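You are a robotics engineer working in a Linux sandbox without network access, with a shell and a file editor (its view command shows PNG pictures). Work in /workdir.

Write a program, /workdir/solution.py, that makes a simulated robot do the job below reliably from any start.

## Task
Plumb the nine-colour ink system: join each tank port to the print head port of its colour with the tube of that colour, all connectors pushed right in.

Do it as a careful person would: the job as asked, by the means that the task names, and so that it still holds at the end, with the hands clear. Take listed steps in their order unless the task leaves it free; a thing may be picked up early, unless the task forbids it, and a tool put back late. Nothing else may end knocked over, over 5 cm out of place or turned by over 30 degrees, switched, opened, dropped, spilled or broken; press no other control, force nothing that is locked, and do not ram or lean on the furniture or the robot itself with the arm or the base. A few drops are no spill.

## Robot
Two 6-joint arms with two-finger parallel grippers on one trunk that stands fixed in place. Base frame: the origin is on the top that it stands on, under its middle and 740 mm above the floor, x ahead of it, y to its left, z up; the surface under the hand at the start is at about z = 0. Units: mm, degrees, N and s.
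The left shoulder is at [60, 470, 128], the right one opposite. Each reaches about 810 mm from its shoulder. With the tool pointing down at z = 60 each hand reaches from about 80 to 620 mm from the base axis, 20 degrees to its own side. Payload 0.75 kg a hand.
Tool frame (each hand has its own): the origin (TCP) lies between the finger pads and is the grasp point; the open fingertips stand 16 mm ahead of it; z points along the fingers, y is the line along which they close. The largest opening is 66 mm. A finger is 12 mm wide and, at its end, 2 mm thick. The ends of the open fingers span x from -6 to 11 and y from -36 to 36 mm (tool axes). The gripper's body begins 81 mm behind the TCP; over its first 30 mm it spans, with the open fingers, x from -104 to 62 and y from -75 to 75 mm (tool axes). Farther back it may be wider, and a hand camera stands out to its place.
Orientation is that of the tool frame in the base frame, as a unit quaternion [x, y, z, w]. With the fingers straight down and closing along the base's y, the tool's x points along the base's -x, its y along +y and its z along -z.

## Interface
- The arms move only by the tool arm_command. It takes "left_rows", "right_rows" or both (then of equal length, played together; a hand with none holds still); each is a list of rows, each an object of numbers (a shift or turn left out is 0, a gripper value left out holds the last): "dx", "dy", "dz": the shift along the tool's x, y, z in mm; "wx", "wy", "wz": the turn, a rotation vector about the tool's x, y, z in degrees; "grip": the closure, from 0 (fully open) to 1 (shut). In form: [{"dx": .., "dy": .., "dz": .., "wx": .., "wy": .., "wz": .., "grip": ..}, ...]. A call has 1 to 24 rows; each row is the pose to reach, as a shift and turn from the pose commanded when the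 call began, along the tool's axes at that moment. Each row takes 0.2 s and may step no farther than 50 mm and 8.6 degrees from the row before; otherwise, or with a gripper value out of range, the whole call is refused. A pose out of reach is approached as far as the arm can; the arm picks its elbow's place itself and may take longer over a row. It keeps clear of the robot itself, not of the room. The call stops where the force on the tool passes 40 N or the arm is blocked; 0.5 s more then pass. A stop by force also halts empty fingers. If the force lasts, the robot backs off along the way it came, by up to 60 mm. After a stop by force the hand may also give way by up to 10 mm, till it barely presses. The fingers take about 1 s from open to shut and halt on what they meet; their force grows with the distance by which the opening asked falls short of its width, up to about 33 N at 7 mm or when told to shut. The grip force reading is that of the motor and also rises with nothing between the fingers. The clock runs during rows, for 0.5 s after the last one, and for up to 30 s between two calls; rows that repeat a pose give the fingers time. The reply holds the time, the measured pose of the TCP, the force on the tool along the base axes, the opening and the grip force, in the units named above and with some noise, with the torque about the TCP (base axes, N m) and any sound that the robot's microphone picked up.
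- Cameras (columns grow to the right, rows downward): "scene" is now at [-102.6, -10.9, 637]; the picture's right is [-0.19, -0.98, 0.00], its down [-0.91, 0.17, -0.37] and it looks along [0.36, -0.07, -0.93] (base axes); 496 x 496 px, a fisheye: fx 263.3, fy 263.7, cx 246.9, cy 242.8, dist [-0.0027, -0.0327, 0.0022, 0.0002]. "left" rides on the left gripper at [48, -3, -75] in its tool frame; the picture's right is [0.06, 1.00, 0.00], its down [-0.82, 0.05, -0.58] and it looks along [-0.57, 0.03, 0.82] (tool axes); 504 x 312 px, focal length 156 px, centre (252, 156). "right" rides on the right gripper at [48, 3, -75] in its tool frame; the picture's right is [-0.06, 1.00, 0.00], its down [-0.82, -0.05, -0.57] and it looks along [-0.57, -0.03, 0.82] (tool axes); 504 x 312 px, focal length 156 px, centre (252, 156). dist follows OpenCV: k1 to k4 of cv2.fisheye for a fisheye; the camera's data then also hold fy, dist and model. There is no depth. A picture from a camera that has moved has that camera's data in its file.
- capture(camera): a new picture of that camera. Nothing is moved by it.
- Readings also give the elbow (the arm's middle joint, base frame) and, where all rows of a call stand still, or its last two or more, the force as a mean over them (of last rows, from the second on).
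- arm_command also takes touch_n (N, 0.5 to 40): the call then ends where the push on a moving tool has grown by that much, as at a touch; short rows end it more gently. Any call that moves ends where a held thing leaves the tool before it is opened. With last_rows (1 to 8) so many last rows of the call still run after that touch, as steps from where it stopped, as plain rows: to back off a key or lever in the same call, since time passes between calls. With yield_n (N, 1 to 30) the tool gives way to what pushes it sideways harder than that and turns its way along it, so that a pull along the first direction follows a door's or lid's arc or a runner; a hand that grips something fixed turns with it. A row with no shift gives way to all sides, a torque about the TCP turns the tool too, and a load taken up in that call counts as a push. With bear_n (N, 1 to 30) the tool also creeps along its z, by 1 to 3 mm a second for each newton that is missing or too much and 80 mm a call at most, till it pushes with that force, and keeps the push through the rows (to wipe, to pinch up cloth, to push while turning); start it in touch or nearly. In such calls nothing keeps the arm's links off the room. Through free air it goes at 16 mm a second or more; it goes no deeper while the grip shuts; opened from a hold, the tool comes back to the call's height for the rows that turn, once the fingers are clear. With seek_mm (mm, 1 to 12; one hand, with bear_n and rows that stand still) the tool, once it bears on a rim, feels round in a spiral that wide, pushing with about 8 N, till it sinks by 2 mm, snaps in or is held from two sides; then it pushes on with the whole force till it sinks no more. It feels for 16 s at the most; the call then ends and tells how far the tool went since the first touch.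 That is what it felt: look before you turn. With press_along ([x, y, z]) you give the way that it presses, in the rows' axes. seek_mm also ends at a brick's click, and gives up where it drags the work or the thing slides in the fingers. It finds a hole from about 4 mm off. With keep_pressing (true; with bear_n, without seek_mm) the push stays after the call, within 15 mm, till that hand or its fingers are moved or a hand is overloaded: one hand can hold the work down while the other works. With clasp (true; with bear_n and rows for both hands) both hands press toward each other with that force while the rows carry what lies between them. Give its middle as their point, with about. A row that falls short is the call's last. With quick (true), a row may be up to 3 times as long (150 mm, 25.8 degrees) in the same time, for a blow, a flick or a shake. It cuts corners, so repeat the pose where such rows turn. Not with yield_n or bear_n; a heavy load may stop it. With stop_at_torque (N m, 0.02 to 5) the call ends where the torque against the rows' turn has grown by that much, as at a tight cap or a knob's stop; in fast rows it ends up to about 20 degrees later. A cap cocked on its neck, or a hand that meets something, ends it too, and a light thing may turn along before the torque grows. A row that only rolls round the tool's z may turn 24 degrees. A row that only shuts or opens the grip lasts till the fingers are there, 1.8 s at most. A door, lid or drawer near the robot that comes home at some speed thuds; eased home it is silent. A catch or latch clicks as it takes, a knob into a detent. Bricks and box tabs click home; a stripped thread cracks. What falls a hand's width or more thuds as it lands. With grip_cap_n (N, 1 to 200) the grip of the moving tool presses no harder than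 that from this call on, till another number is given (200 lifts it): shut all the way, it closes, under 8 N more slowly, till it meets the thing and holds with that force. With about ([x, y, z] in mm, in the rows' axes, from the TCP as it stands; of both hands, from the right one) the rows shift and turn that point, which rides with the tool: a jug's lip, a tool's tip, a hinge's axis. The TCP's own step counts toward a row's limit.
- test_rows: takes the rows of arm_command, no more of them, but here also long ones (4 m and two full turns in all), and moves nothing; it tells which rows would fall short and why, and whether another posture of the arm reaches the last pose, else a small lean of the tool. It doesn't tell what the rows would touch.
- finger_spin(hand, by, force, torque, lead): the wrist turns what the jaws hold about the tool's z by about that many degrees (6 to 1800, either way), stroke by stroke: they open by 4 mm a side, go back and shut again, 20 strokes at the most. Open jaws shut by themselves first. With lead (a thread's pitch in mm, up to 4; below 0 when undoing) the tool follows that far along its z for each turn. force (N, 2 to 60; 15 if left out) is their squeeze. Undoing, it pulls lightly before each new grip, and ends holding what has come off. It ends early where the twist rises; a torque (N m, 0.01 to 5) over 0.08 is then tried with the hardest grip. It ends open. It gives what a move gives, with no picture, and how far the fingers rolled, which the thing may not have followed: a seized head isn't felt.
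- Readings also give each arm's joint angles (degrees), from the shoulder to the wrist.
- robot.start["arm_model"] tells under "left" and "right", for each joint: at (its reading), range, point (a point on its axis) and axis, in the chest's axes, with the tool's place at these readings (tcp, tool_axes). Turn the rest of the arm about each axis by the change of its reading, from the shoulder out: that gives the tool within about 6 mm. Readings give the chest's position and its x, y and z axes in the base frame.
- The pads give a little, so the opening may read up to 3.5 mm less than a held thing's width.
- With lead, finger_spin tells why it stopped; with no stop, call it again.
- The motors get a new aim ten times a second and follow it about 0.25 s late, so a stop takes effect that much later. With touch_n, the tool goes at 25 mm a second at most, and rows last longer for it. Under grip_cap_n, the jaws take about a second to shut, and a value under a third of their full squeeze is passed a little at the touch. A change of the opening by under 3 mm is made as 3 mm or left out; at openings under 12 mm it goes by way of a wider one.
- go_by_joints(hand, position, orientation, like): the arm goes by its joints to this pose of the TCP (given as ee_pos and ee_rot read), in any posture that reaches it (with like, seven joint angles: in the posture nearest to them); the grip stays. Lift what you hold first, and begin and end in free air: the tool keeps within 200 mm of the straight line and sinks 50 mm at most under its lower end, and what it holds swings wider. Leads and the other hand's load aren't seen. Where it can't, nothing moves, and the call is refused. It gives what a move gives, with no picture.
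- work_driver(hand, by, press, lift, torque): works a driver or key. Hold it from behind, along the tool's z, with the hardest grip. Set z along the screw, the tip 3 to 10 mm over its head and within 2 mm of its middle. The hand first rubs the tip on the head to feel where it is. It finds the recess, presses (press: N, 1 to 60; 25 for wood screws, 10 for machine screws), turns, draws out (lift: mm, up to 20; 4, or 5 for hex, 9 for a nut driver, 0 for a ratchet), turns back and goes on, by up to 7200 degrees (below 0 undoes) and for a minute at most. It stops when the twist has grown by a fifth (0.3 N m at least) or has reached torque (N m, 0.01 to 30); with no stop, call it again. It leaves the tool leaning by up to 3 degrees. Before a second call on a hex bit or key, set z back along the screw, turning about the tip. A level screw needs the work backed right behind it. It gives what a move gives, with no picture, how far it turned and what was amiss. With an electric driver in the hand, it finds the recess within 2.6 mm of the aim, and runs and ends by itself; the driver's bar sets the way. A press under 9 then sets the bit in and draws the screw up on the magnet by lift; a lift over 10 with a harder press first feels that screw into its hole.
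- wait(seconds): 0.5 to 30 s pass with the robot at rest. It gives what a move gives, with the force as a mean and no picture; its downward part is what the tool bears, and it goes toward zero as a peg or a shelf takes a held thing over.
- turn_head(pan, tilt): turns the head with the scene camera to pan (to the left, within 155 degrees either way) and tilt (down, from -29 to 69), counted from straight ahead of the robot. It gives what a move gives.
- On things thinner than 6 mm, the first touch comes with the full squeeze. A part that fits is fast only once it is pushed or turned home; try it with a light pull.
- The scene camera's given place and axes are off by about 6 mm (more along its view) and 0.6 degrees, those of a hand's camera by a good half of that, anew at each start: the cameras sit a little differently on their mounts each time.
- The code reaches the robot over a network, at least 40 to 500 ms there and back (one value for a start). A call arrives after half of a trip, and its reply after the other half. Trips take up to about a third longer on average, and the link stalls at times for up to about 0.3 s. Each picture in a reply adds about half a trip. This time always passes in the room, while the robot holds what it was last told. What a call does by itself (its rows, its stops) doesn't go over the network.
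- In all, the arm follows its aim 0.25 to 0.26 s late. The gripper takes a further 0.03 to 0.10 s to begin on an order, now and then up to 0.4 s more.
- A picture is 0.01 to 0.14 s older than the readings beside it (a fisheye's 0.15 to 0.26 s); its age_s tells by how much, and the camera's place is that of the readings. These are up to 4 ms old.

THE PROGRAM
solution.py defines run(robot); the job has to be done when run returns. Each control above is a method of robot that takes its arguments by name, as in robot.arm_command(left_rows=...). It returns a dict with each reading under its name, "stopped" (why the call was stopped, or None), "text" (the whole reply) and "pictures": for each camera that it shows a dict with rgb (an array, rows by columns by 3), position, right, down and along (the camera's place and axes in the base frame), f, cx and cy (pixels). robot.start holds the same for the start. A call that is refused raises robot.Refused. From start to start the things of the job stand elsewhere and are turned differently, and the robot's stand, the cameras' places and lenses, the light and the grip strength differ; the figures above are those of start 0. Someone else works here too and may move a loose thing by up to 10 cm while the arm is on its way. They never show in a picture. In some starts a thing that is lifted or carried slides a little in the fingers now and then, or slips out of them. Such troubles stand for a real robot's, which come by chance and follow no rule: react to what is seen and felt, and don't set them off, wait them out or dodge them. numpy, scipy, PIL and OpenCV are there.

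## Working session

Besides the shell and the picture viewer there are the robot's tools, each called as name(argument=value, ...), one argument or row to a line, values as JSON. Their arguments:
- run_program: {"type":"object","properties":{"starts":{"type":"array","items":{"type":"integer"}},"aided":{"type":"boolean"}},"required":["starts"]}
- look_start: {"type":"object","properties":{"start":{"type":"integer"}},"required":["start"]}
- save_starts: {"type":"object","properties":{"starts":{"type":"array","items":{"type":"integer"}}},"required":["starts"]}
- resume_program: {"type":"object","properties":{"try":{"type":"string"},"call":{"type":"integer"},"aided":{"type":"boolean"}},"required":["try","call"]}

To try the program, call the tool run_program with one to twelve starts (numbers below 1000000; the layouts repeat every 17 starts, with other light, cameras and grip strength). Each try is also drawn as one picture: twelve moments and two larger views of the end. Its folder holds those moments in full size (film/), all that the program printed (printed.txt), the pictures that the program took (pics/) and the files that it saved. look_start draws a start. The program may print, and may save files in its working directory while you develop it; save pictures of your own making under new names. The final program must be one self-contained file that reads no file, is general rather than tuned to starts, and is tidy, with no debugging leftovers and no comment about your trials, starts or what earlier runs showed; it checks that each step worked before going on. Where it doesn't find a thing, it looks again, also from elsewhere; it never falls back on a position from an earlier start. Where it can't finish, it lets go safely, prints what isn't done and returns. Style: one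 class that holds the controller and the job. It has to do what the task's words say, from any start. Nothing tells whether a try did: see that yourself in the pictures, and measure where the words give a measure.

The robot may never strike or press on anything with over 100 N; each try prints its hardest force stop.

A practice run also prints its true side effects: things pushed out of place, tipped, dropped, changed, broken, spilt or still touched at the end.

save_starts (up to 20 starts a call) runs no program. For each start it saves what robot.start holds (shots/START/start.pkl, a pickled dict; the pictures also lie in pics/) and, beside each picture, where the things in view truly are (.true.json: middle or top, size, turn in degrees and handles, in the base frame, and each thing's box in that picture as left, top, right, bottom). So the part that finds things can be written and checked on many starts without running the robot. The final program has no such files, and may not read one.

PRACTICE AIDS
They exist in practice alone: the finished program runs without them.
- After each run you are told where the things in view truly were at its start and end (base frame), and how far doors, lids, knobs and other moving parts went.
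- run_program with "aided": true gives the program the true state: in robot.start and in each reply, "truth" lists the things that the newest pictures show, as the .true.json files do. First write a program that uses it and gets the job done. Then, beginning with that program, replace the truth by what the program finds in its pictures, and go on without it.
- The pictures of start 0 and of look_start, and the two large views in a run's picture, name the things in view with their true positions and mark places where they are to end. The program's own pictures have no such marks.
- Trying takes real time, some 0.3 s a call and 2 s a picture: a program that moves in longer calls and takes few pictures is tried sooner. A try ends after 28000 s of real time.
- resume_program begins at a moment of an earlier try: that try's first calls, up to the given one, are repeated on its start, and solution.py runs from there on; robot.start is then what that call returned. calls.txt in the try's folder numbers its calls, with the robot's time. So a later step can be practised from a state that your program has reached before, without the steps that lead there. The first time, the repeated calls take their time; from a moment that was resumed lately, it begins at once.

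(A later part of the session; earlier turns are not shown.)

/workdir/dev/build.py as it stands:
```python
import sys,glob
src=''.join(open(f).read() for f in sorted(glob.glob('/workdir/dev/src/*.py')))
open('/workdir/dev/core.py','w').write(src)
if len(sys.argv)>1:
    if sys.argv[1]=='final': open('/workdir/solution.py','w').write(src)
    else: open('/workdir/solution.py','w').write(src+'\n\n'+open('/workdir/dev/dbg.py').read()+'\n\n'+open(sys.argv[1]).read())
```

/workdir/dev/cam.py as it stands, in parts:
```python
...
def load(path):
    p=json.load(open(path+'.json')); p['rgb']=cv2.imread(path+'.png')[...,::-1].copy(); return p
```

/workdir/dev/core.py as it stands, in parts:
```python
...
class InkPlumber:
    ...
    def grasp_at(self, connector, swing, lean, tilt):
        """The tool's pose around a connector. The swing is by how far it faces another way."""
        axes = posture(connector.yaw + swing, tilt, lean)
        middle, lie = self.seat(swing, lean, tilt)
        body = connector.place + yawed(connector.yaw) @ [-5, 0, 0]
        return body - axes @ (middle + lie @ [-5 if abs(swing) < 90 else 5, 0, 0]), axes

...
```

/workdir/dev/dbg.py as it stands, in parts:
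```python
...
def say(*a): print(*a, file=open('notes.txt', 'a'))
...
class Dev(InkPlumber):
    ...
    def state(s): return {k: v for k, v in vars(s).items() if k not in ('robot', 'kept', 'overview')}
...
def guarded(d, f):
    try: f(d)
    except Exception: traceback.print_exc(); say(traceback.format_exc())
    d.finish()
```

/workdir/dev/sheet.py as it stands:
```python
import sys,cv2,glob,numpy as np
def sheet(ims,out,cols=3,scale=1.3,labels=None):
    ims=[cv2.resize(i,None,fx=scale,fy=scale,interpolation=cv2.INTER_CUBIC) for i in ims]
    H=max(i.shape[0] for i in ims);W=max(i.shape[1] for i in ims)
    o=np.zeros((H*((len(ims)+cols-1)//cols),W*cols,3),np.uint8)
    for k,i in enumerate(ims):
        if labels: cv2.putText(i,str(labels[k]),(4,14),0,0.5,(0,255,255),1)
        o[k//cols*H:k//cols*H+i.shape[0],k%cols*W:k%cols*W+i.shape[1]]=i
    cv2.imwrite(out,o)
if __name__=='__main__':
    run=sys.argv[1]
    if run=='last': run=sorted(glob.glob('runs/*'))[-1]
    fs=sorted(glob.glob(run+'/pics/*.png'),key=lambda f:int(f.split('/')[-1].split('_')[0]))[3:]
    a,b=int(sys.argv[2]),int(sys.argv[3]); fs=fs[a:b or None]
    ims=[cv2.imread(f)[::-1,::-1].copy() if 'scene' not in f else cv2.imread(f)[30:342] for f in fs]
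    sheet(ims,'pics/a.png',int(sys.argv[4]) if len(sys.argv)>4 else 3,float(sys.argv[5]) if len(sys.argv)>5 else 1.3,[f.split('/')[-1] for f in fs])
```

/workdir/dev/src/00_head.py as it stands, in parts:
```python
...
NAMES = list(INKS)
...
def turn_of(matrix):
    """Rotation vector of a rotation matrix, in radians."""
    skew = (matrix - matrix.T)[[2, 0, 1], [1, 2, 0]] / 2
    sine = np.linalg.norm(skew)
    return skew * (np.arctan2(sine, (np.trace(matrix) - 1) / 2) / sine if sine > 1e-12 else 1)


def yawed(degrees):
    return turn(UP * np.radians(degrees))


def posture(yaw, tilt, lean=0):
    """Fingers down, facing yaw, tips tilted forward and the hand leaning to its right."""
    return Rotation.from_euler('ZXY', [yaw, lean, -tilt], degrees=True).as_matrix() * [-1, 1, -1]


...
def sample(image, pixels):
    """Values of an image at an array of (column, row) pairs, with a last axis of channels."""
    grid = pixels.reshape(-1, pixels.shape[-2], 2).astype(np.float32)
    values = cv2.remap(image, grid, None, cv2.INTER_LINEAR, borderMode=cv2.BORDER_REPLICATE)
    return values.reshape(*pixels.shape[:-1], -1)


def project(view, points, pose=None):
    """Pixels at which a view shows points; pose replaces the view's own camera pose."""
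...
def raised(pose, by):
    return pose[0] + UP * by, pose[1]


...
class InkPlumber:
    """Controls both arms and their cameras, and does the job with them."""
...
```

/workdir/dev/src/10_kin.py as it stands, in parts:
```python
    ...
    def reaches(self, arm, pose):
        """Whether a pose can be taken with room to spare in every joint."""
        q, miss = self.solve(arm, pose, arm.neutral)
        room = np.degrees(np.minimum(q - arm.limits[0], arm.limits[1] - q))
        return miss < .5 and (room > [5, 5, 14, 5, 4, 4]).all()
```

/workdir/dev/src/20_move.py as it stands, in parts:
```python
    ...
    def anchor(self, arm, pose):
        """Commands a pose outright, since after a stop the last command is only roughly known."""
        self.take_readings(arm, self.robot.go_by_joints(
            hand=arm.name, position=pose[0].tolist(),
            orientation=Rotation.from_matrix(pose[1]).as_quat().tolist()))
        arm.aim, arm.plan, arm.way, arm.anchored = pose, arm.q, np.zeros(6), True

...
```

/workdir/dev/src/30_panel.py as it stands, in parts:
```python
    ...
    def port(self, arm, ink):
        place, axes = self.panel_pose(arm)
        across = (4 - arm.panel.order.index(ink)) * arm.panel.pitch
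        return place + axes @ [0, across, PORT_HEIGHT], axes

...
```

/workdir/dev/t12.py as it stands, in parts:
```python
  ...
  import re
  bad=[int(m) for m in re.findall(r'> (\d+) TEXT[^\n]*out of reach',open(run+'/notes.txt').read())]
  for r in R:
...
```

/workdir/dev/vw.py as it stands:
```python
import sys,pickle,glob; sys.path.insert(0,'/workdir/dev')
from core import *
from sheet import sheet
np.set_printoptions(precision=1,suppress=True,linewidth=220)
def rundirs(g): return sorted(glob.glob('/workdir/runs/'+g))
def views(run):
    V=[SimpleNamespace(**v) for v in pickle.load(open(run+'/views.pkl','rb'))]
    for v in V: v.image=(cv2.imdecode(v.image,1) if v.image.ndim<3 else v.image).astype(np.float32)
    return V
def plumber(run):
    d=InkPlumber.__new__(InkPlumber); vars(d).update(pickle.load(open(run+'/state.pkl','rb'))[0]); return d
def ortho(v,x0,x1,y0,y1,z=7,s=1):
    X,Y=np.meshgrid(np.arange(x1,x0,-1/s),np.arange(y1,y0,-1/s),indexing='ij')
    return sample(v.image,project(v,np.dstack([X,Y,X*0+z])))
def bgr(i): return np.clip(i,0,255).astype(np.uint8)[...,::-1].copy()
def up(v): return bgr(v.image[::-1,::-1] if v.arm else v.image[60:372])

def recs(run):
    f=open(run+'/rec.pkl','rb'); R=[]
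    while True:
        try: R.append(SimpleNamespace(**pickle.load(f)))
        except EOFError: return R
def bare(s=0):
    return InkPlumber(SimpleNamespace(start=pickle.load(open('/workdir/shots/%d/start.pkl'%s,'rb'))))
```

View /workdir/runs/020_start3/film.png

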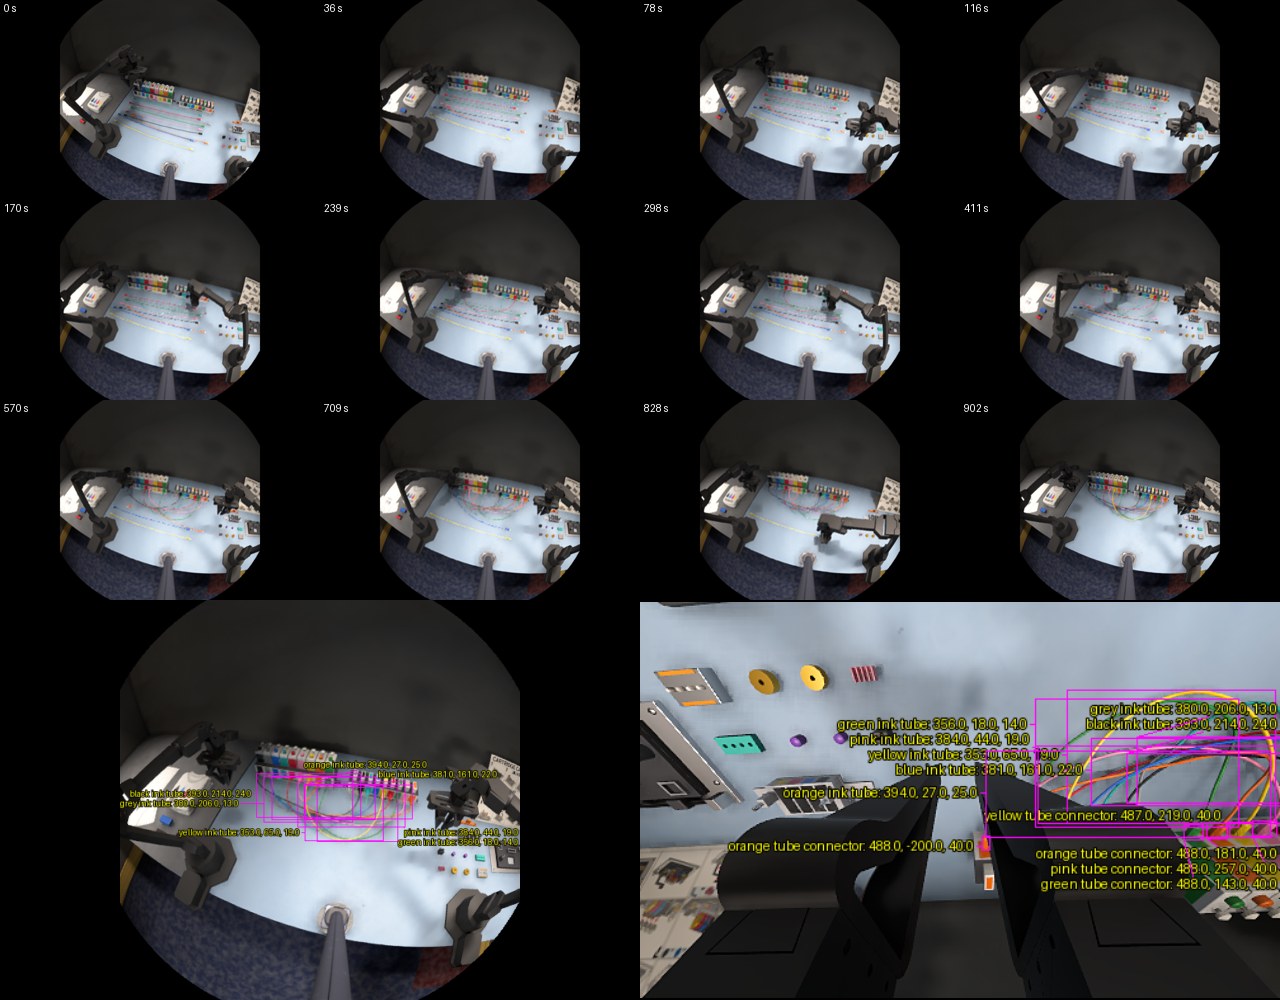

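```bash
cd /workdir && cat > dev/t13.py <<'E'
from vw import *
import re,os
rows=[]
for run in rundirs(sys.argv[1]):
  S=sorted(glob.glob(run+'/state[0-9]*.pkl'),key=lambda f:int(re.findall(r'state(\d+)',f)[0]))
  d=InkPlumber.__new__(InkPlumber); vars(d).update(pickle.load(open(S[0],'rb'))[0])
  txt=open(run+'/notes.txt').read(); seen=set()
  for m in re.finditer(r'===== (\w+) (\w+).*?found 30 ([\d.]+) (-?\d+) (-?\d+) (-?\d+)',txt,re.S):
    a=d.left if m[1]=='left' else d.right; o=d.right if a is d.left else d.left; ink=NAMES.index(m[2])
    if (m[1],ink) in seen or ink not in a.known: continue
    second=(o.name,ink) in seen; seen.add((m[1],ink)); k=a.known[ink]; p=np.array([float(m[4]),float(m[5])])
    span=np.linalg.norm(d.port(o,ink)[0]-k.place)
    if second: rows.append((span,'%s %s %-6s span %d  from %d %d %d (%.1f) moved %s yaw %s sc %s'%(run[-1],m[1][0],m[2],span,*k.place[:2],k.yaw,k.score,np.rint(p-k.place[:2]).astype(int),m[6],m[3])))
    elif np.linalg.norm(p-k.place[:2])>15: rows.append((0,'%s %s %-6s FIRST from %d %d %d (%.1f) moved %s yaw %s sc %s'%(run[-1],m[1][0],m[2],*k.place[:2],k.yaw,k.score,np.rint(p-k.place[:2]).astype(int),m[6],m[3])))
for r in sorted(rows): print(r[1])
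print([NAMES[i] for i in d.left.panel.order],[NAMES[i] for i in d.right.panel.order])
E
cd dev && python3 t13.py '020*'
```

```text
0 r black  FIRST from 307 -159 -89 (0.8) moved [-5 23] yaw 108 sc 0.66
1 l pink   FIRST from 359 506 89 (1.4) moved [ 140 -335] yaw -84 sc 0.93
2 l black  FIRST from 216 489 91 (1.0) moved [ -7 -16] yaw 90 sc 1.38
3 l teal   FIRST from 467 419 84 (0.7) moved [-1 29] yaw 90 sc 1.38
7 r black  FIRST from 256 -86 -109 (1.1) moved [  6 -17] yaw -112 sc 1.40
1 r pink   span 376  from 336 -75 -93 (1.5) moved [ 13 -38] yaw -70 sc 1.35
2 r pink   span 394  from 346 -110 -92 (1.5) moved [ -3 152] yaw -61 sc 0.77
7 r orange span 402  from 179 -26 -99 (1.3) moved [ -5 -37] yaw -98 sc 1.21
0 r pink   span 406  from 325 -108 -89 (1.5) moved [  2 -32] yaw -85 sc 1.33
4 r orange span 428  from 270 -181 -90 (1.4) moved [ -3 -39] yaw -87 sc 1.38
0 l black  span 432  from 366 417 66 (1.3) moved [-111  129] yaw 0 sc 0.73
3 r pink   span 432  from 332 -142 -89 (1.3) moved [  2 -12] yaw -70 sc 1.39
0 r orange span 454  from 286 -219 -89 (1.4) moved [  1 -15] yaw -85 sc 1.39
7 r pink   span 460  from 331 -125 -90 (1.5) moved [  0 -21] yaw -87 sc 1.35
3 r yellow span 461  from 169 -104 -92 (1.3) moved [-1  0] yaw -93 sc 1.42
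3 r orange span 464  from 235 -202 -92 (1.5) moved [-10  -9] yaw -107 sc 1.41
3 r teal   span 470  from 459 -135 -90 (1.4) moved [-1  1] yaw -98 sc 1.39
4 r pink   span 471  from 330 -183 -89 (1.5) moved [1 3] yaw -82 sc 1.29
2 r teal   span 478  from 458 -146 -89 (0.9) moved [-1 -8] yaw -91 sc 1.50
3 l black  span 482  from 277 436 93 (1.3) moved [-1 -5] yaw 97 sc 1.38
7 l green  span 493  from 353 380 95 (1.3) moved [-4 11] yaw 98 sc 1.40
2 r blue   span 500  from 286 -86 -78 (1.4) moved [-6  0] yaw -75 sc 1.35
1 l black  span 502  from 309 478 89 (1.2) moved [-2 12] yaw 85 sc 1.41
7 r yellow span 505  from 320 -207 -80 (1.6) moved [-4  8] yaw -78 sc 1.37
7 r teal   span 511  from 466 -126 -89 (1.3) moved [0 8] yaw -88 sc 1.40
4 l black  span 522  from 239 467 93 (1.0) moved [-3 11] yaw 94 sc 1.39
1 r yellow span 524  from 119 -130 -98 (1.5) moved [0 0] yaw -98 sc 1.37
7 l black  span 526  from 184 479 122 (1.1) moved [  5 -40] yaw 122 sc 1.28
0 r yellow span 526  from 222 -227 -83 (1.5) moved [-5  4] yaw -86 sc 1.39
1 l blue   span 535  from 247 425 90 (1.4) moved [ -2 -10] yaw 88 sc 1.33
1 l orange span 535  from 275 289 95 (1.3) moved [-1 -9] yaw 94 sc 1.33
4 l blue   span 536  from 205 403 97 (1.5) moved [2 2] yaw 96 sc 1.33
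3 r blue   span 536  from 233 -95 -93 (1.4) moved [0 5] yaw -91 sc 1.31
1 l red    span 537  from 427 426 89 (1.1) moved [ -1 -16] yaw 90 sc 1.43
1 r teal   span 545  from 443 -204 -90 (1.4) moved [ 2 25] yaw -88 sc 1.47
7 l red    span 545  from 408 476 90 (1.4) moved [  1 -17] yaw 89 sc 1.43
4 r teal   span 547  from 455 -211 -86 (1.3) moved [ 0 29] yaw -87 sc 1.44
0 r teal   span 556  from 472 -221 -85 (0.8) moved [-2 45] yaw -80 sc 1.44
0 r blue   span 558  from 239 -122 -91 (1.4) moved [-7 21] yaw -93 sc 1.38
2 l green  span 564  from 345 394 86 (1.4) moved [-20 -50] yaw 74 sc 1.36
0 l green  span 565  from 377 409 77 (1.4) moved [-14 -36] yaw 82 sc 1.40
4 l red    span 566  from 398 450 91 (1.2) moved [  4 -37] yaw 89 sc 1.46
1 l green  span 577  from 367 426 89 (1.5) moved [ -3 -50] yaw 85 sc 1.36
3 l red    span 579  from 408 459 91 (1.5) moved [  1 -51] yaw 88 sc 1.39
7 l blue   span 580  from 201 496 88 (1.3) moved [ -2 -36] yaw 97 sc 1.29
3 l green  span 582  from 364 423 89 (1.5) moved [ -2 -51] yaw 83 sc 1.40
7 r grey   span 591  from 373 -120 -91 (1.5) moved [-1 55] yaw -91 sc 1.11
4 l yellow span 591  from 285 475 80 (1.3) moved [-12 -71] yaw 89 sc 1.33
4 r grey   span 602  from 390 -183 -89 (1.2) moved [-1 81] yaw -85 sc 1.51
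0 r grey   span 607  from 397 -188 -89 (1.4) moved [-2 83] yaw -86 sc 1.46
4 l green  span 615  from 353 461 91 (1.4) moved [ -8 -94] yaw 84 sc 1.35
0 l red    span 620  from 445 505 88 (1.4) moved [ -3 -97] yaw 81 sc 1.46
2 l red    span 623  from 415 499 88 (1.4) moved [ -2 -93] yaw 86 sc 1.44
3 r grey   span 630  from 394 -213 -89 (1.3) moved [ -4 105] yaw -85 sc 1.50
1 r grey   span 637  from 397 -215 -87 (0.8) moved [ -4 112] yaw -87 sc 1.48
2 r grey   span 638  from 350 -215 -96 (1.4) moved [ 12 102] yaw -91 sc 1.47
['black', 'grey', 'blue', 'teal', 'red', 'pink', 'yellow', 'orange', 'green'] ['grey', 'black', 'teal', 'blue', 'yellow', 'red', 'green', 'pink', 'orange']
```

```bash
cd /workdir && cat dev/sv.py dev/sheet.py; cat > dev/fv.py <<'E'
from vw import *
# fv.py cols scale run:n run:n-m ... : views with detections drawn
ims=[];L=[];cache={}
for a in sys.argv[3:]:
    r,n=a.split(':'); n=[int(x) for x in n.split('-')]; run=rundirs(r)[0]
    if run not in cache: cache[run]=pickle.load(open(run+'/views.pkl','rb'))
    for v in cache[run]:
        if not n[0]<=v['n']<=n[-1]: continue
        v=SimpleNamespace(**v); v.image=cv2.imdecode(v.image,1).astype(np.float32); S=float(sys.argv[2])
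        im=cv2.resize(bgr(v.image),None,fx=S,fy=S,interpolation=cv2.INTER_CUBIC)
        for ink,c,around,rad in getattr(v,'found',[]):
            if c:
                P=project(v,c.place+np.array([[-22,-11,0],[10,-11,0],[22,0,0],[10,11,0],[-22,11,0]])@yawed(c.yaw).T)
                cv2.polylines(im,[np.rint((P+.5)*S).astype(np.int32)],True,(255,0,255),1)
        im=im[::-1,::-1].copy() if v.arm else im[:int(312*S)]
        if v.arm: im=im[int(40*S):]
        ims.append(im); L.append('%s:%d %s'%(run.split('start')[1],v.n,NAMES[v.ink] if v.ink is not None else ''))
sheet(ims,'/workdir/pics/a.png',int(sys.argv[1]),1,L)
E
cd dev; grep -E "^> 2(5[5-9]|6[0-9])" ../runs/020_start1/notes.txt | cut -c1-100; grep -E "^> (28[0-9]|29[0-9])" ../runs/020_start2/notes.txt | cut -c1-100;  python3 fv.py 2 1.4 020_start1:256-259 020_start2:280-284
```

```text
from vw import *
run=sys.argv[1]
run=sorted(glob.glob('runs/*'))[-1] if run=='last' else glob.glob('runs/'+run)[0]
a,b=int(sys.argv[2]),int(sys.argv[3]); V=[v for v in views(run) if a<=v.n<=b]
if len(sys.argv)>6: V=[v for v in V if v.arm]
ims=[up(v) for v in V]
if len(sys.argv)>6: ims=[i[100:260,182:322].copy() for i in ims]
sheet(ims,'pics/a.png',int(sys.argv[4]),float(sys.argv[5]),[v.n for v in V])
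import sys,cv2,glob,numpy as np
def sheet(ims,out,cols=3,scale=1.3,labels=None):
    ims=[cv2.resize(i,None,fx=scale,fy=scale,interpolation=cv2.INTER_CUBIC) for i in ims]
    H=max(i.shape[0] for i in ims);W=max(i.shape[1] for i in ims)
    o=np.zeros((H*((len(ims)+cols-1)//cols),W*cols,3),np.uint8)
    for k,i in enumerate(ims):
        if labels: cv2.putText(i,str(labels[k]),(4,14),0,0.5,(0,255,255),1)
        o[k//cols*H:k//cols*H+i.shape[0],k%cols*W:k%cols*W+i.shape[1]]=i
    cv2.imwrite(out,o)
if __name__=='__main__':
    run=sys.argv[1]
    if run=='last': run=sorted(glob.glob('runs/*'))[-1]
    fs=sorted(glob.glob(run+'/pics/*.png'),key=lambda f:int(f.split('/')[-1].split('_')[0]))[3:]
    a,b=int(sys.argv[2]),int(sys.argv[3]); fs=fs[a:b or None]
    ims=[cv2.imread(f)[::-1,::-1].copy() if 'scene' not in f else cv2.imread(f)[30:342] for f in fs]
    sheet(ims,'pics/a.png',int(sys.argv[4]) if len(sys.argv)>4 else 3,float(sys.argv[5]) if len(sys.argv)>5 else 1.3,[f.split('/')[-1] for f in fs])
> 255 ===== left pink t 363.0
> 257 found 200 0.08 143 334 148
> 259 found 200 0.83 490 281 115
> 259 SETBACK its connector lies out of reach
> 263 found 200 0.80 489 156 3
> 263 grasp [-8, 24, 22]
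> 265 found 30 0.93 500 172 -84
> 265 SETBACK its connector lies out of reach
> 269 found 200 1.06 493 284 99
> 269 SETBACK its connector lies out of reach
> 280 ===== right pink t 378.8
> 282 found 200 0.71 344 42 -62
> 282 grasp [0, 18, 22]
> 284 found 30 0.77 344 42 -61
> 284 grasp [0, 18, 22]
> 290 closed [ 1.1 -0.   2.2] table 2.6 3.1 25.0
> 290 SETBACK the fingers missed its connector
> 294 found 200 0.82 368 9 -42
> 294 grasp [0, 6, 22]
> 296 found 30 0.75 382 -13 -48
```

View /workdir/pics/a.png

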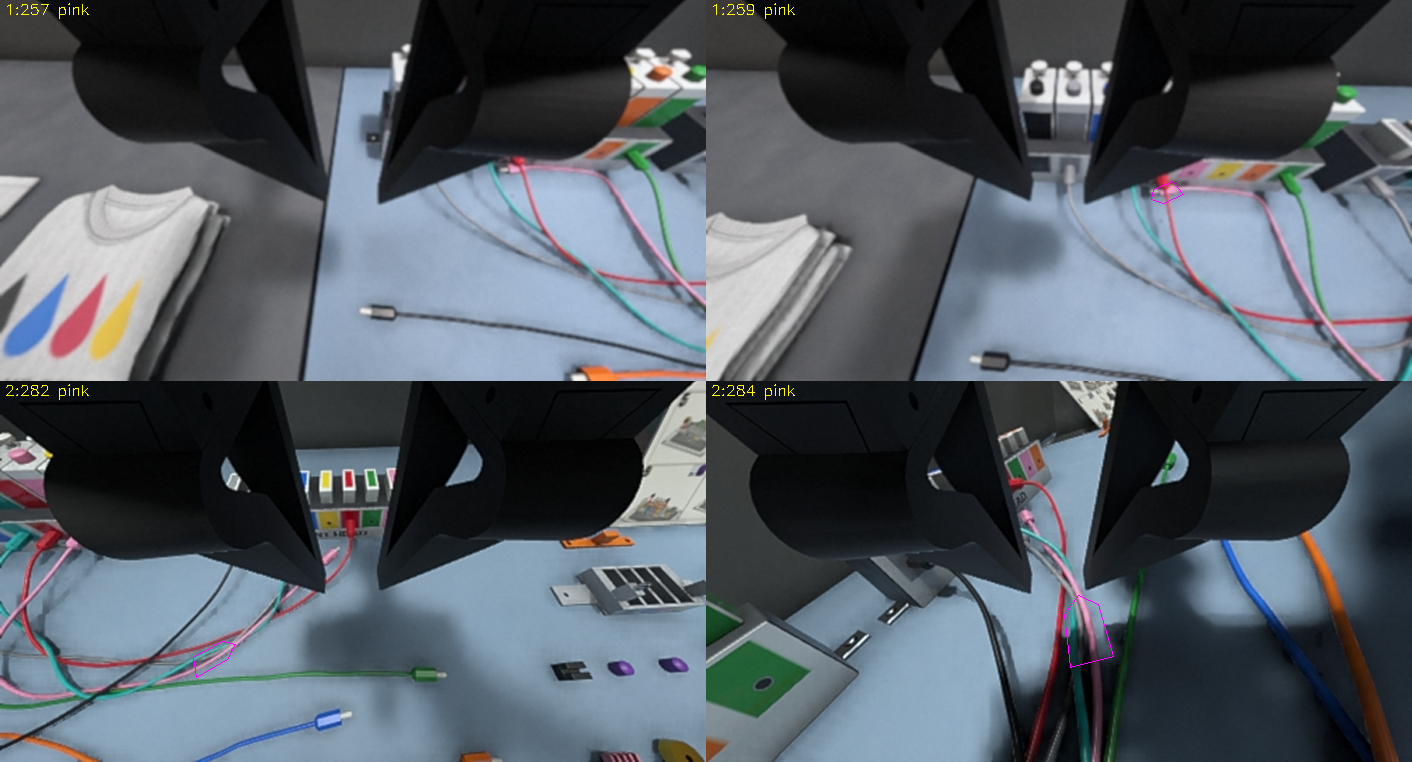

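```bash
cd /workdir/dev; python3 s.py 020_start1 full | sed -n 2,10p | cut -c1-60;  python3 s.py 020_start2 full | sed -n 2,12p | cut -c1-60; python3 - <<'E'
from vw import *
for r in ('020_start1','020_start2'):
    print([(v['n'],v['by'][:4]) for v in pickle.load(open('../runs/'+r+'/views.pkl','rb')) if v['n']<285 and v['by'] in('look_down','prepare')])
E
```

```text
45 L teal @49(1.46 466 379 86) g[0,-18] t3.0 h(1.4 0.2 -0.3)
72 R teal @76(1.47 445 -179 -88) g[0,12] t3.2 h(0.3 0.1 -0.7
99 R red @103(1.45 425 -156 -90) g[0,6] t1.1 h(0.9 0.1 -0.4)
126 L red @130(1.43 427 411 90) g[0,-6] t3.2 h(2.6 0.2 -0.4)
153 L grey @157(1.36 398 369 90) t3.4 h(1.6 0.4 0.9) tap1.6 
179 R grey @183(1.48 394 -104 -87) t0.9 h(-0.9 0.1 -0.1) tap
205 R green @209(1.42 365 -155 -89) t1.3 h(-0.9 0. -0.1) tap
230 L green @234(1.36 365 376 85) t3.8 h(2. 0.2 0.3) tap1.7 
255 L pink look(0.08 143 334 148) !259 its connector lies ou
45 L teal @49(1.46 423 441 90) g[0,-6] t5.0 h(-1.1 0. -0.8) 
72 R teal @76(1.50 458 -155 -91) g[0,18] t0.1 h(-0.9 -0.1 -1
98 R red @102(1.49 413 -88 -91) t0.3 h(-1.3 -0.2 -1.4) tap0.
124 L red @128(1.44 413 406 86) t2.6 h(1.7 0.4 0.4) tap1.9 p
152 L grey @156(1.44 399 370 85) t2.9 h(-0.3 0.2 0.3) tap1.6
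176 R grey @180(1.47 362 -114 -91) t7.6 h(3. 0.5 1.) tap2. p
254 L pink @258(1.38 363 490 84) t3.0 h(-1.1 0.1 0.3) tap1. 
280 R pink @284(0.77 344 42 -61) g[0,18] t2.6 w3.1 !290 the 
317 R green @321(1.41 310 -191 -94) t0.9 h(-2.8 -0.1 -0.6) t
343 L green @347(1.36 325 344 74) t2.4 h(1.2 0.3 0.2) nohole
368 L blue @372(1.37 255 476 71) t3.3 h(0.6 0.1 -0.7) tap1.4
[(3, 'prep'), (20, 'look'), (22, 'look'), (24, 'look'), (41, 'look'), (43, 'look'), (45, 'look'), (47, 'look'), (74, 'look'), (101, 'look'), (128, 'look'), (155, 'look'), (181, 'look'), (207, 'look'), (232, 'look'), (257, 'look'), (259, 'look'), (263, 'look'), (269, 'look'), (274, 'look')]
[(3, 'prep'), (20, 'look'), (22, 'look'), (24, 'look'), (41, 'look'), (43, 'look'), (45, 'look'), (47, 'look'), (74, 'look'), (100, 'look'), (126, 'look'), (154, 'look'), (178, 'look'), (207, 'look'), (256, 'look'), (282, 'look')]
```

```bash
cd /workdir/dev; cat > ov.py <<'E'
from vw import *
# ov.py cols scale run:n ... : ortho views of table
ims=[];L=[];cache={}
for a in sys.argv[3:]:
    r,n=a.split(':'); n=int(n); run=rundirs(r)[0]
    if run not in cache: cache[run]=pickle.load(open(run+'/views.pkl','rb'))
    v=SimpleNamespace(**[v for v in cache[run] if v['n']==n][0]); v.image=cv2.imdecode(v.image,1).astype(np.float32)
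    ims.append(bgr(ortho(v,130,510,-300,580,5,float(sys.argv[2])))); L.append('%s:%d'%(run.split('start')[1],n))
sheet(ims,'/workdir/pics/a.png',int(sys.argv[1]),1,L)
E
python3 ov.py 2 .85 020_start1:3 020_start1:20 020_start1:155 020_start1:232 020_start2:3 020_start2:41 020_start2:178 020_start2:207
```

```text
(no output)
```

View /workdir/pics/a.png

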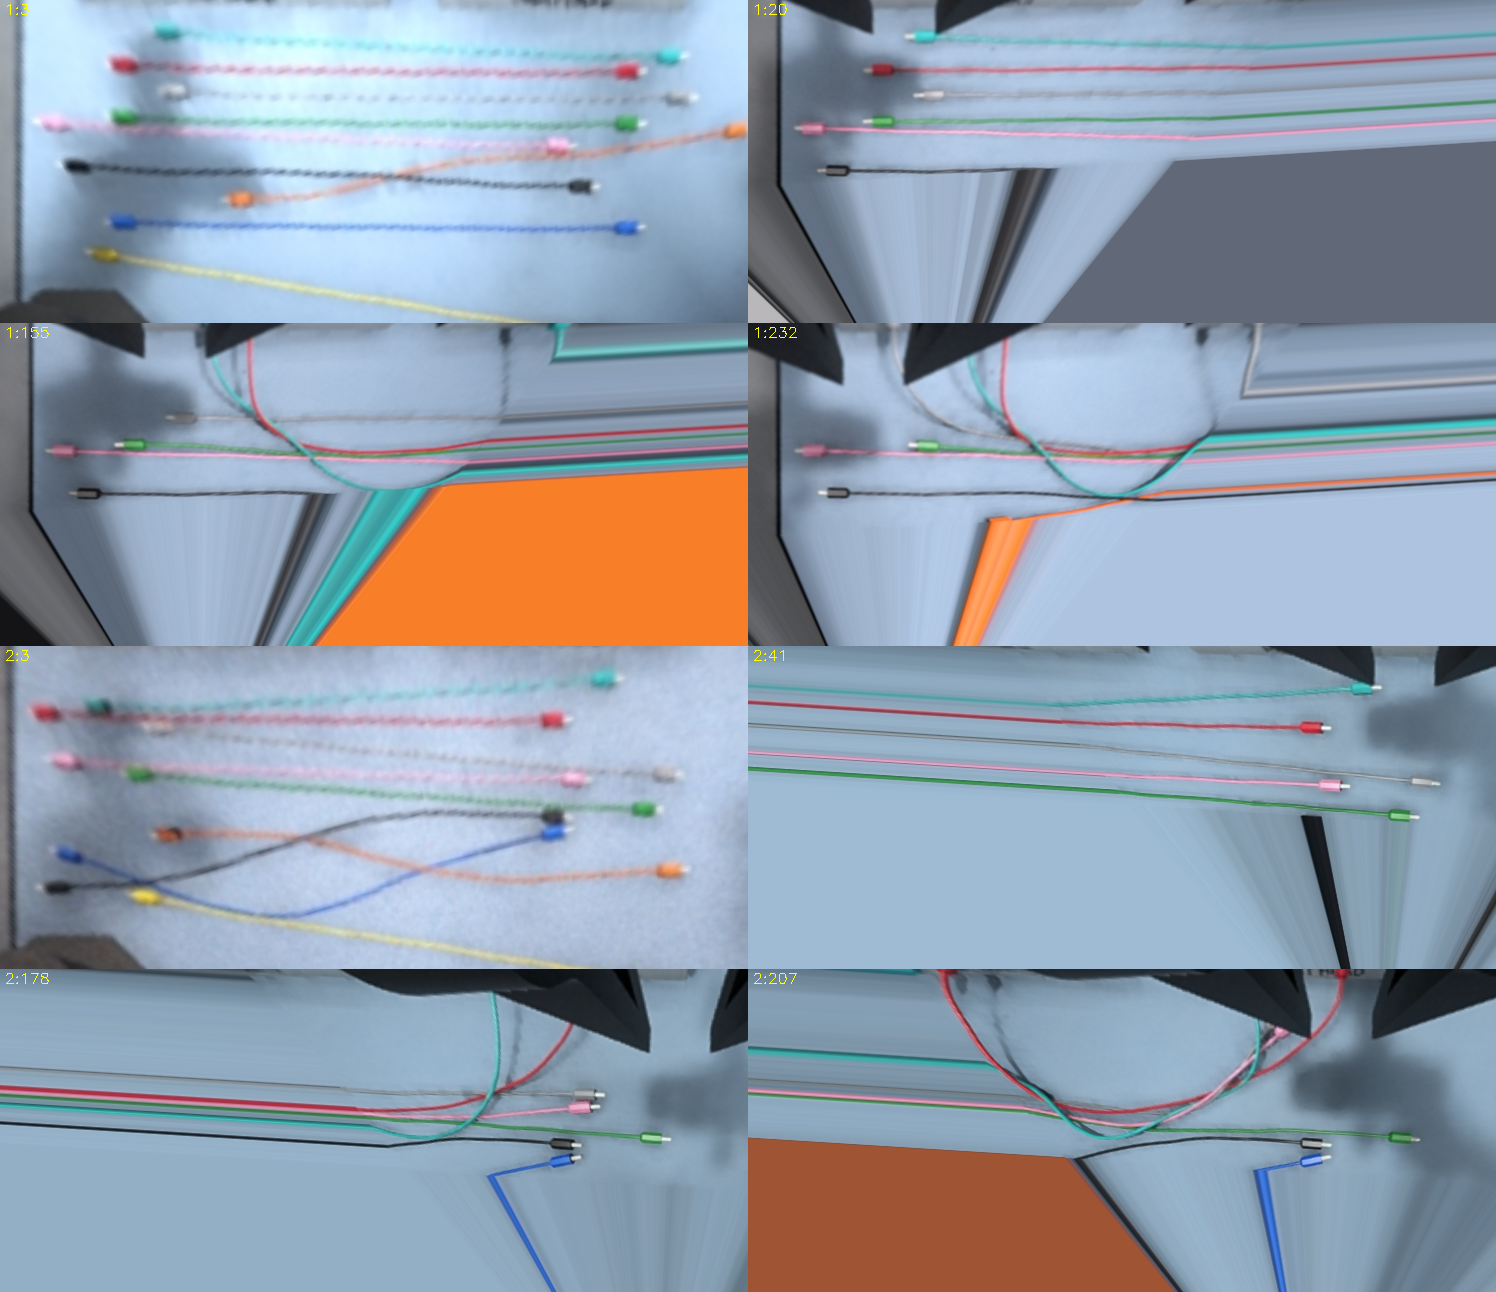

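```bash
cd /workdir/dev; python3 s.py 020_start4 full | sed -n 2,9p | cut -c1-110; cat > cv.py <<'E'
from vw import *
# cv.py cols scale run:n ... : ortho crop round the detection
ims=[];L=[];cache={}
for a in sys.argv[3:]:
    r,n=a.split(':'); n=int(n); run=rundirs(r)[0]
    if run not in cache: cache[run]=pickle.load(open(run+'/views.pkl','rb'))
    v=SimpleNamespace(**[v for v in cache[run] if v['n']==n][0]); v.image=cv2.imdecode(v.image,1).astype(np.float32); S=float(sys.argv[2])
    c=v.found[0][1]
    X,Y=np.meshgrid(np.arange(35,-45,-1/S),np.arange(35,-35,-1/S),indexing='ij')
    im=sample(v.image,project(v,c.place+np.dstack([X,Y,0*X])@yawed(c.yaw).T)); im=bgr(255*(im/np.percentile(im,99.5)).clip(0,1)**.8)
    cv2.rectangle(im,(int(28.5*S),int(28*S)),(int(41.5*S),int(53*S)),(255,0,255),1)
    ims.append(im); L.append('%s:%d %s %.2f'%(run.split('start')[1],n,NAMES[v.ink],c.score))
sheet(ims,'/workdir/pics/a.png',int(sys.argv[1]),1,L)
E
python3 cv.py 6 3.4 020_start4:{128,139,244,277,309,392,429,441,577} 020_start2:{49,180,209} 020_start1:234 020_start0:{259,292,435,468,563}
```

```text
45 L teal @49(1.44 440 370 90) g[0,-12] t10.9 h(3. 7.6 -0.4) nohole tap1. p11:5.3 SNAP19:11.4
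72 R teal @76(1.44 456 -182 -87) g[0,18] t1.1 h(-2.7 -0. -0.7) tap0.8 p11:5.4 SNAP15:10.5
97 R red @101(1.45 425 -129 -88) g[0,6] t0.5 h(1.3 0. -0.2) tap0.8 p11:5. SNAP19:10.7
124 L red @128(1.46 403 413 89) t15.5 w0.0 !133 the fingers missed its connector! @139(1.45 406 411 90) t7.9 h
162 L grey @166(1.48 382 400 94) t3.3 h(0.7 5.6 0.2) nohole tap0.7 p11:5.1 SNAP19:11.2
189 R grey @193(1.51 390 -102 -85) t0.9 h(0.1 0.3 1.6) tap0.1 p11:4.3 SNAP19:10.3
215 R green @219(1.44 357 -118 -85) t0.9 h(-0.2 0.1 -0.) tap1.2 p11:3.2 SNAP19:10.9
240 L green @244(1.35 345 368 84) t5.7 h(4. 0.5 0.8) tap2.6 p11:2.9 p27:4.3 269:regrip [4.8 2.5 -1.] 0.0 !269 
```

View /workdir/pics/a.png

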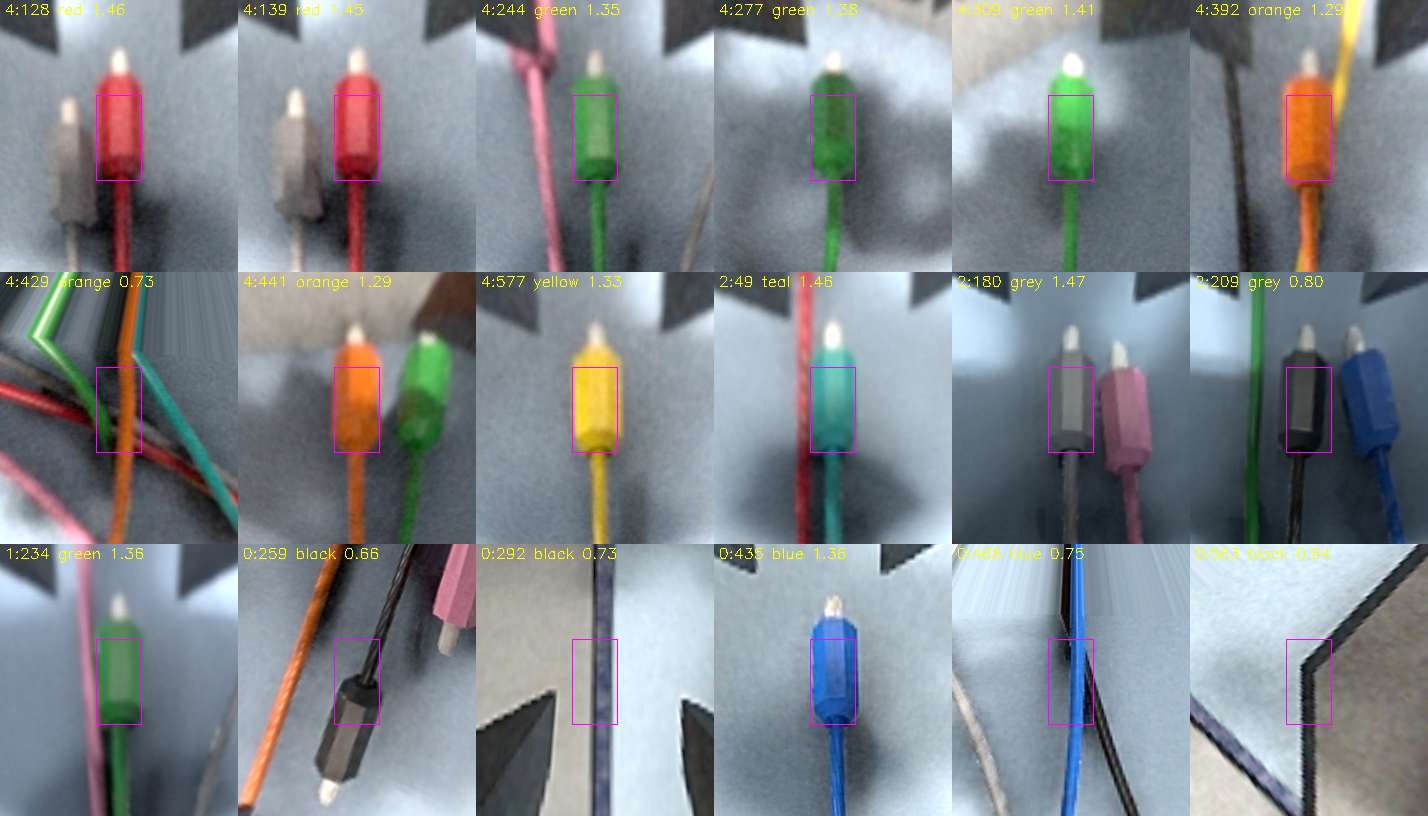

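```bash
cd /workdir/dev; ls ../shots | sort -n | tr '\n' ' '; python3 - <<'E'
from vw import *
import json
ims=[];L=[]
for s in range(17):
    st=pickle.load(open('../shots/%d/start.pkl'%s,'rb')); p=st['pictures']['scene']
    v=SimpleNamespace(image=p['rgb'].astype(np.float32),pose=(np.array(p['position']),np.array([p['right'],p['down'],p['along']]).T),fisheye=p['dist'],focus=np.array([p['f'],p['fy']]),centre=np.array([p['cx'],p['cy']]))
    im=bgr(ortho(v,0,540,-380,640,5,.38))
    for y in (470,-470): cv2.circle(im,(int((640-y)*.38),int((540-60)*.38)),int(170*.38),(0,0,255),1)
    ims.append(im); L.append(s)
sheet(ims,'/workdir/pics/a.png',4,1,L)
E
```

```text
0 1 2 3 4 5 6 7 8 9 10 11 12 13 14 15 16 
```

View /workdir/pics/a.png

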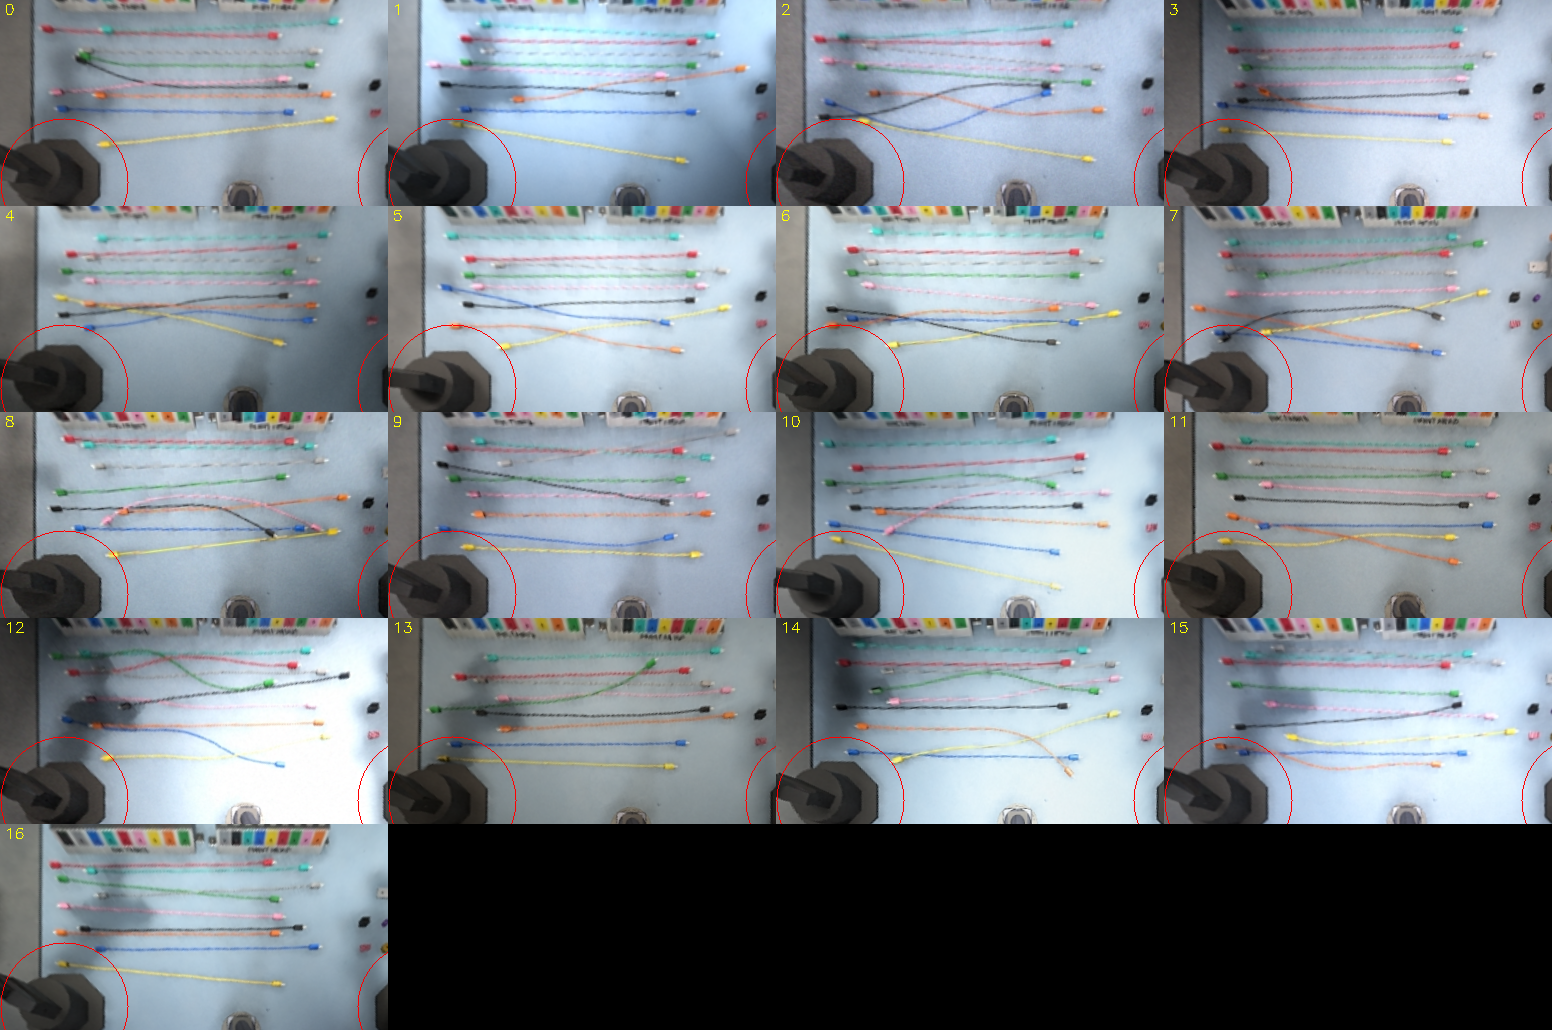

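```bash
cd /workdir && cat > dev/e10.py <<'E'
def job(d):
    a=d.left; d.anchor(a,(np.array([280,430,200.]),posture(0,0))); a.neutral=a.q
    def test(poses):
        place,axes=a.aim
        rows=[dict(zip(('dx','dy','dz','wx','wy','wz'),np.r_[axes.T@(p[0]-place),np.degrees(turn_of(axes.T@p[1]))].tolist())) for p in poses]
        return d.robot.r.test_rows(left_rows=rows)
    for x in (260,200):
        pose=d.grasp_at(SimpleNamespace(place=np.array([x,470,6.5]),yaw=90),0,0,22)
        r=test([raised(pose,90),raised(pose,-6)]); say('REPLY',{k:v for k,v in r.items() if k!='pictures'})
    for yaw in (90,120):
      for x in (230,210,190,170,150,130):
        out=[]
        for y in (360,400,440,480,520):
            res=None
            for lean in (0,6,12,18,24,30,36,42):
                pose=d.grasp_at(SimpleNamespace(place=np.array([x,y,6.5]),yaw=yaw),0,lean,22)
                if not d.reaches(a,pose): res='%s'%res+'r' if res else 'r'; continue
                t=test([raised(pose,-6)])['text']
                if 'short' not in t or 'no row' in t.lower(): res=(res or '')+str(lean); break
            out.append(res)
        say(yaw,x,out)
def run(robot): guarded(Dev(robot), job)
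E
python3 dev/build.py dev/e10.py
```

```text
(no output)
```

run_program(
  starts=[0],
)

```text
start 0: the program ran to its end; ended at 95 s after 301 calls; force stops 0; side effects: none; picture: runs/021_start0/film.png
truly, at the start (base frame, mm): yellow ink tube middle [183.0, 65.0, 3.0]; yellow tube connector middle [150.0, 356.0, 6.0], turned 6.0 degrees; yellow tube connector middle [215.0, -226.0, 6.0], turned 6.0 degrees; blue ink tube middle [237.0, 171.0, 3.0]; blue tube connector middle [241.0, 464.0, 6.0], turned -1.0 degrees; blue tube connector middle [233.0, -122.0, 6.0], turned -1.0 degrees; orange ink tube middle [278.0, 75.0, 3.0]; orange tube connector middle [276.0, 368.0, 6.0], turned 0.0 degrees; orange tube connector middle [279.0, -218.0, 6.0], turned 0.0 degrees; black ink tube middle [310.0, 134.0, 3.0]; black tube connector middle [366.0, 418.0, 6.0], turned -22.0 degrees; black tube connector middle [300.0, -158.0, 6.0], turned 0.0 degrees; pink ink tube middle [306.0, 186.0, 3.0]; pink tube connector middle [283.0, 478.0, 6.0], turned 5.0 degrees; pink tube connector middle [318.0, -107.0, 6.0], turned 2.0 degrees; green ink tube middle [357.0, 117.0, 3.0]
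truly, at the end (base frame, mm): yellow ink tube middle [183.0, 65.0, 3.0]; yellow tube connector middle [150.0, 356.0, 6.0], turned 6.0 degrees; yellow tube connector middle [215.0, -226.0, 6.0], turned 6.0 degrees; blue ink tube middle [237.0, 171.0, 3.0]; blue tube connector middle [241.0, 464.0, 6.0], turned -1.0 degrees; blue tube connector middle [233.0, -122.0, 6.0], turned -1.0 degrees; orange ink tube middle [278.0, 75.0, 3.0]; orange tube connector middle [276.0, 368.0, 6.0], turned 0.0 degrees; orange tube connector middle [279.0, -218.0, 6.0], turned 0.0 degrees; black ink tube middle [310.0, 134.0, 3.0]; black tube connector middle [366.0, 418.0, 6.0], turned -22.0 degrees; black tube connector middle [300.0, -158.0, 6.0], turned 0.0 degrees; pink ink tube middle [306.0, 186.0, 3.0]; pink tube connector middle [283.0, 478.0, 6.0], turned 5.0 degrees; pink tube connector middle [318.0, -107.0, 6.0], turned 2.0 degrees; green ink tube middle [357.0, 117.0, 3.0]
```

```bash
cd /workdir && cat runs/021_start0/notes.txt | cut -c1-900
```

```text
#1 go_by_joints {'hand': 'left', 'position': [280.0, 430.0, 200.0], 'orientation': [0.0, 1.0, 0.0, 0.0]} t 1.7 real 1.6 
REPLY {'stopped': None, 'text': 'every row is in reach', 'every row is in reach': ''}
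REPLY {'stopped': None, 'text': "left hand would fall short: row 2 (row 2: the arm would meet the robot's body; short by 91.0 mm and 0.0 degrees; no clear posture reaches the last pose from here)", 'left hand would fall short': "row 2 (row 2: the arm would meet the robot's body; short by 91.0 mm and 0.0 degrees; no clear posture reaches the last pose from here)"}
90 230 ['0', '0', '0', '12', '12']
90 210 ['0', '6', '18', '24', '24']
90 190 ['0', '24', None, None, None]
90 170 ['6', None, None, None, 'r']
90 150 ['24', None, None, 'r', 'rr']
90 130 [None, None, None, 'rr', 'rrr']
120 230 ['0', '0', '0', '0', '0']
120 210 ['0', '0', '6', '12', '12']
120 190 ['0', '0', '36', '30', '42']
120 170 ['r6', '36', None, None, None]
120 150 ['r6', None, None, None, None]
120 130 ['r', 'r', None, None, 'r']
```

```bash
cd /workdir/dev; python3 - <<'E'
from vw import *
for r,a,b in (('020_start0',190,292),('020_start2',340,481)):
    print([(v['n'],v['by'][:4],v['arm'].name[0],NAMES[v['ink']]) for v in pickle.load(open('../runs/'+r+'/views.pkl','rb')) if a<v['n']<b and v['by'] in('look_down',)])
E
python3 ov.py 2 .85 020_start0:{20,290} 020_start2:{370,421,461,463}
```

```text
[(206, 'look', 'r', 'green'), (231, 'look', 'l', 'green'), (257, 'look', 'r', 'black'), (263, 'look', 'r', 'black'), (289, 'look', 'l', 'black')]
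[(345, 'look', 'l', 'green'), (370, 'look', 'l', 'blue'), (396, 'look', 'r', 'blue'), (421, 'look', 'l', 'black'), (434, 'look', 'l', 'black'), (447, 'look', 'l', 'black'), (461, 'look', 'r', 'black'), (463, 'look', 'r', 'black'), (465, 'look', 'r', 'black'), (467, 'look', 'r', 'black'), (469, 'look', 'r', 'black'), (471, 'look', 'r', 'black'), (473, 'look', 'r', 'black'), (475, 'look', 'r', 'black'), (477, 'look', 'r', 'black'), (479, 'look', 'r', 'black')]Traceback (most recent call last):
  File "/workdir/dev/ov.py", line 7, in <module>
    v=SimpleNamespace(**[v for v in cache[run] if v['n']==n][0]); v.image=cv2.imdecode(v.image,1).astype(np.float32)
                        ~~~~~~~~~~~~~~~~~~~~~~~~~~~~~~~~~~~~^^^
IndexError: list index out of range
```

```bash
cd /workdir/dev; python3 fv.py 2 1.5 020_start0:{20,289} 020_start2:{396,461}
```

```text
(no output)
```

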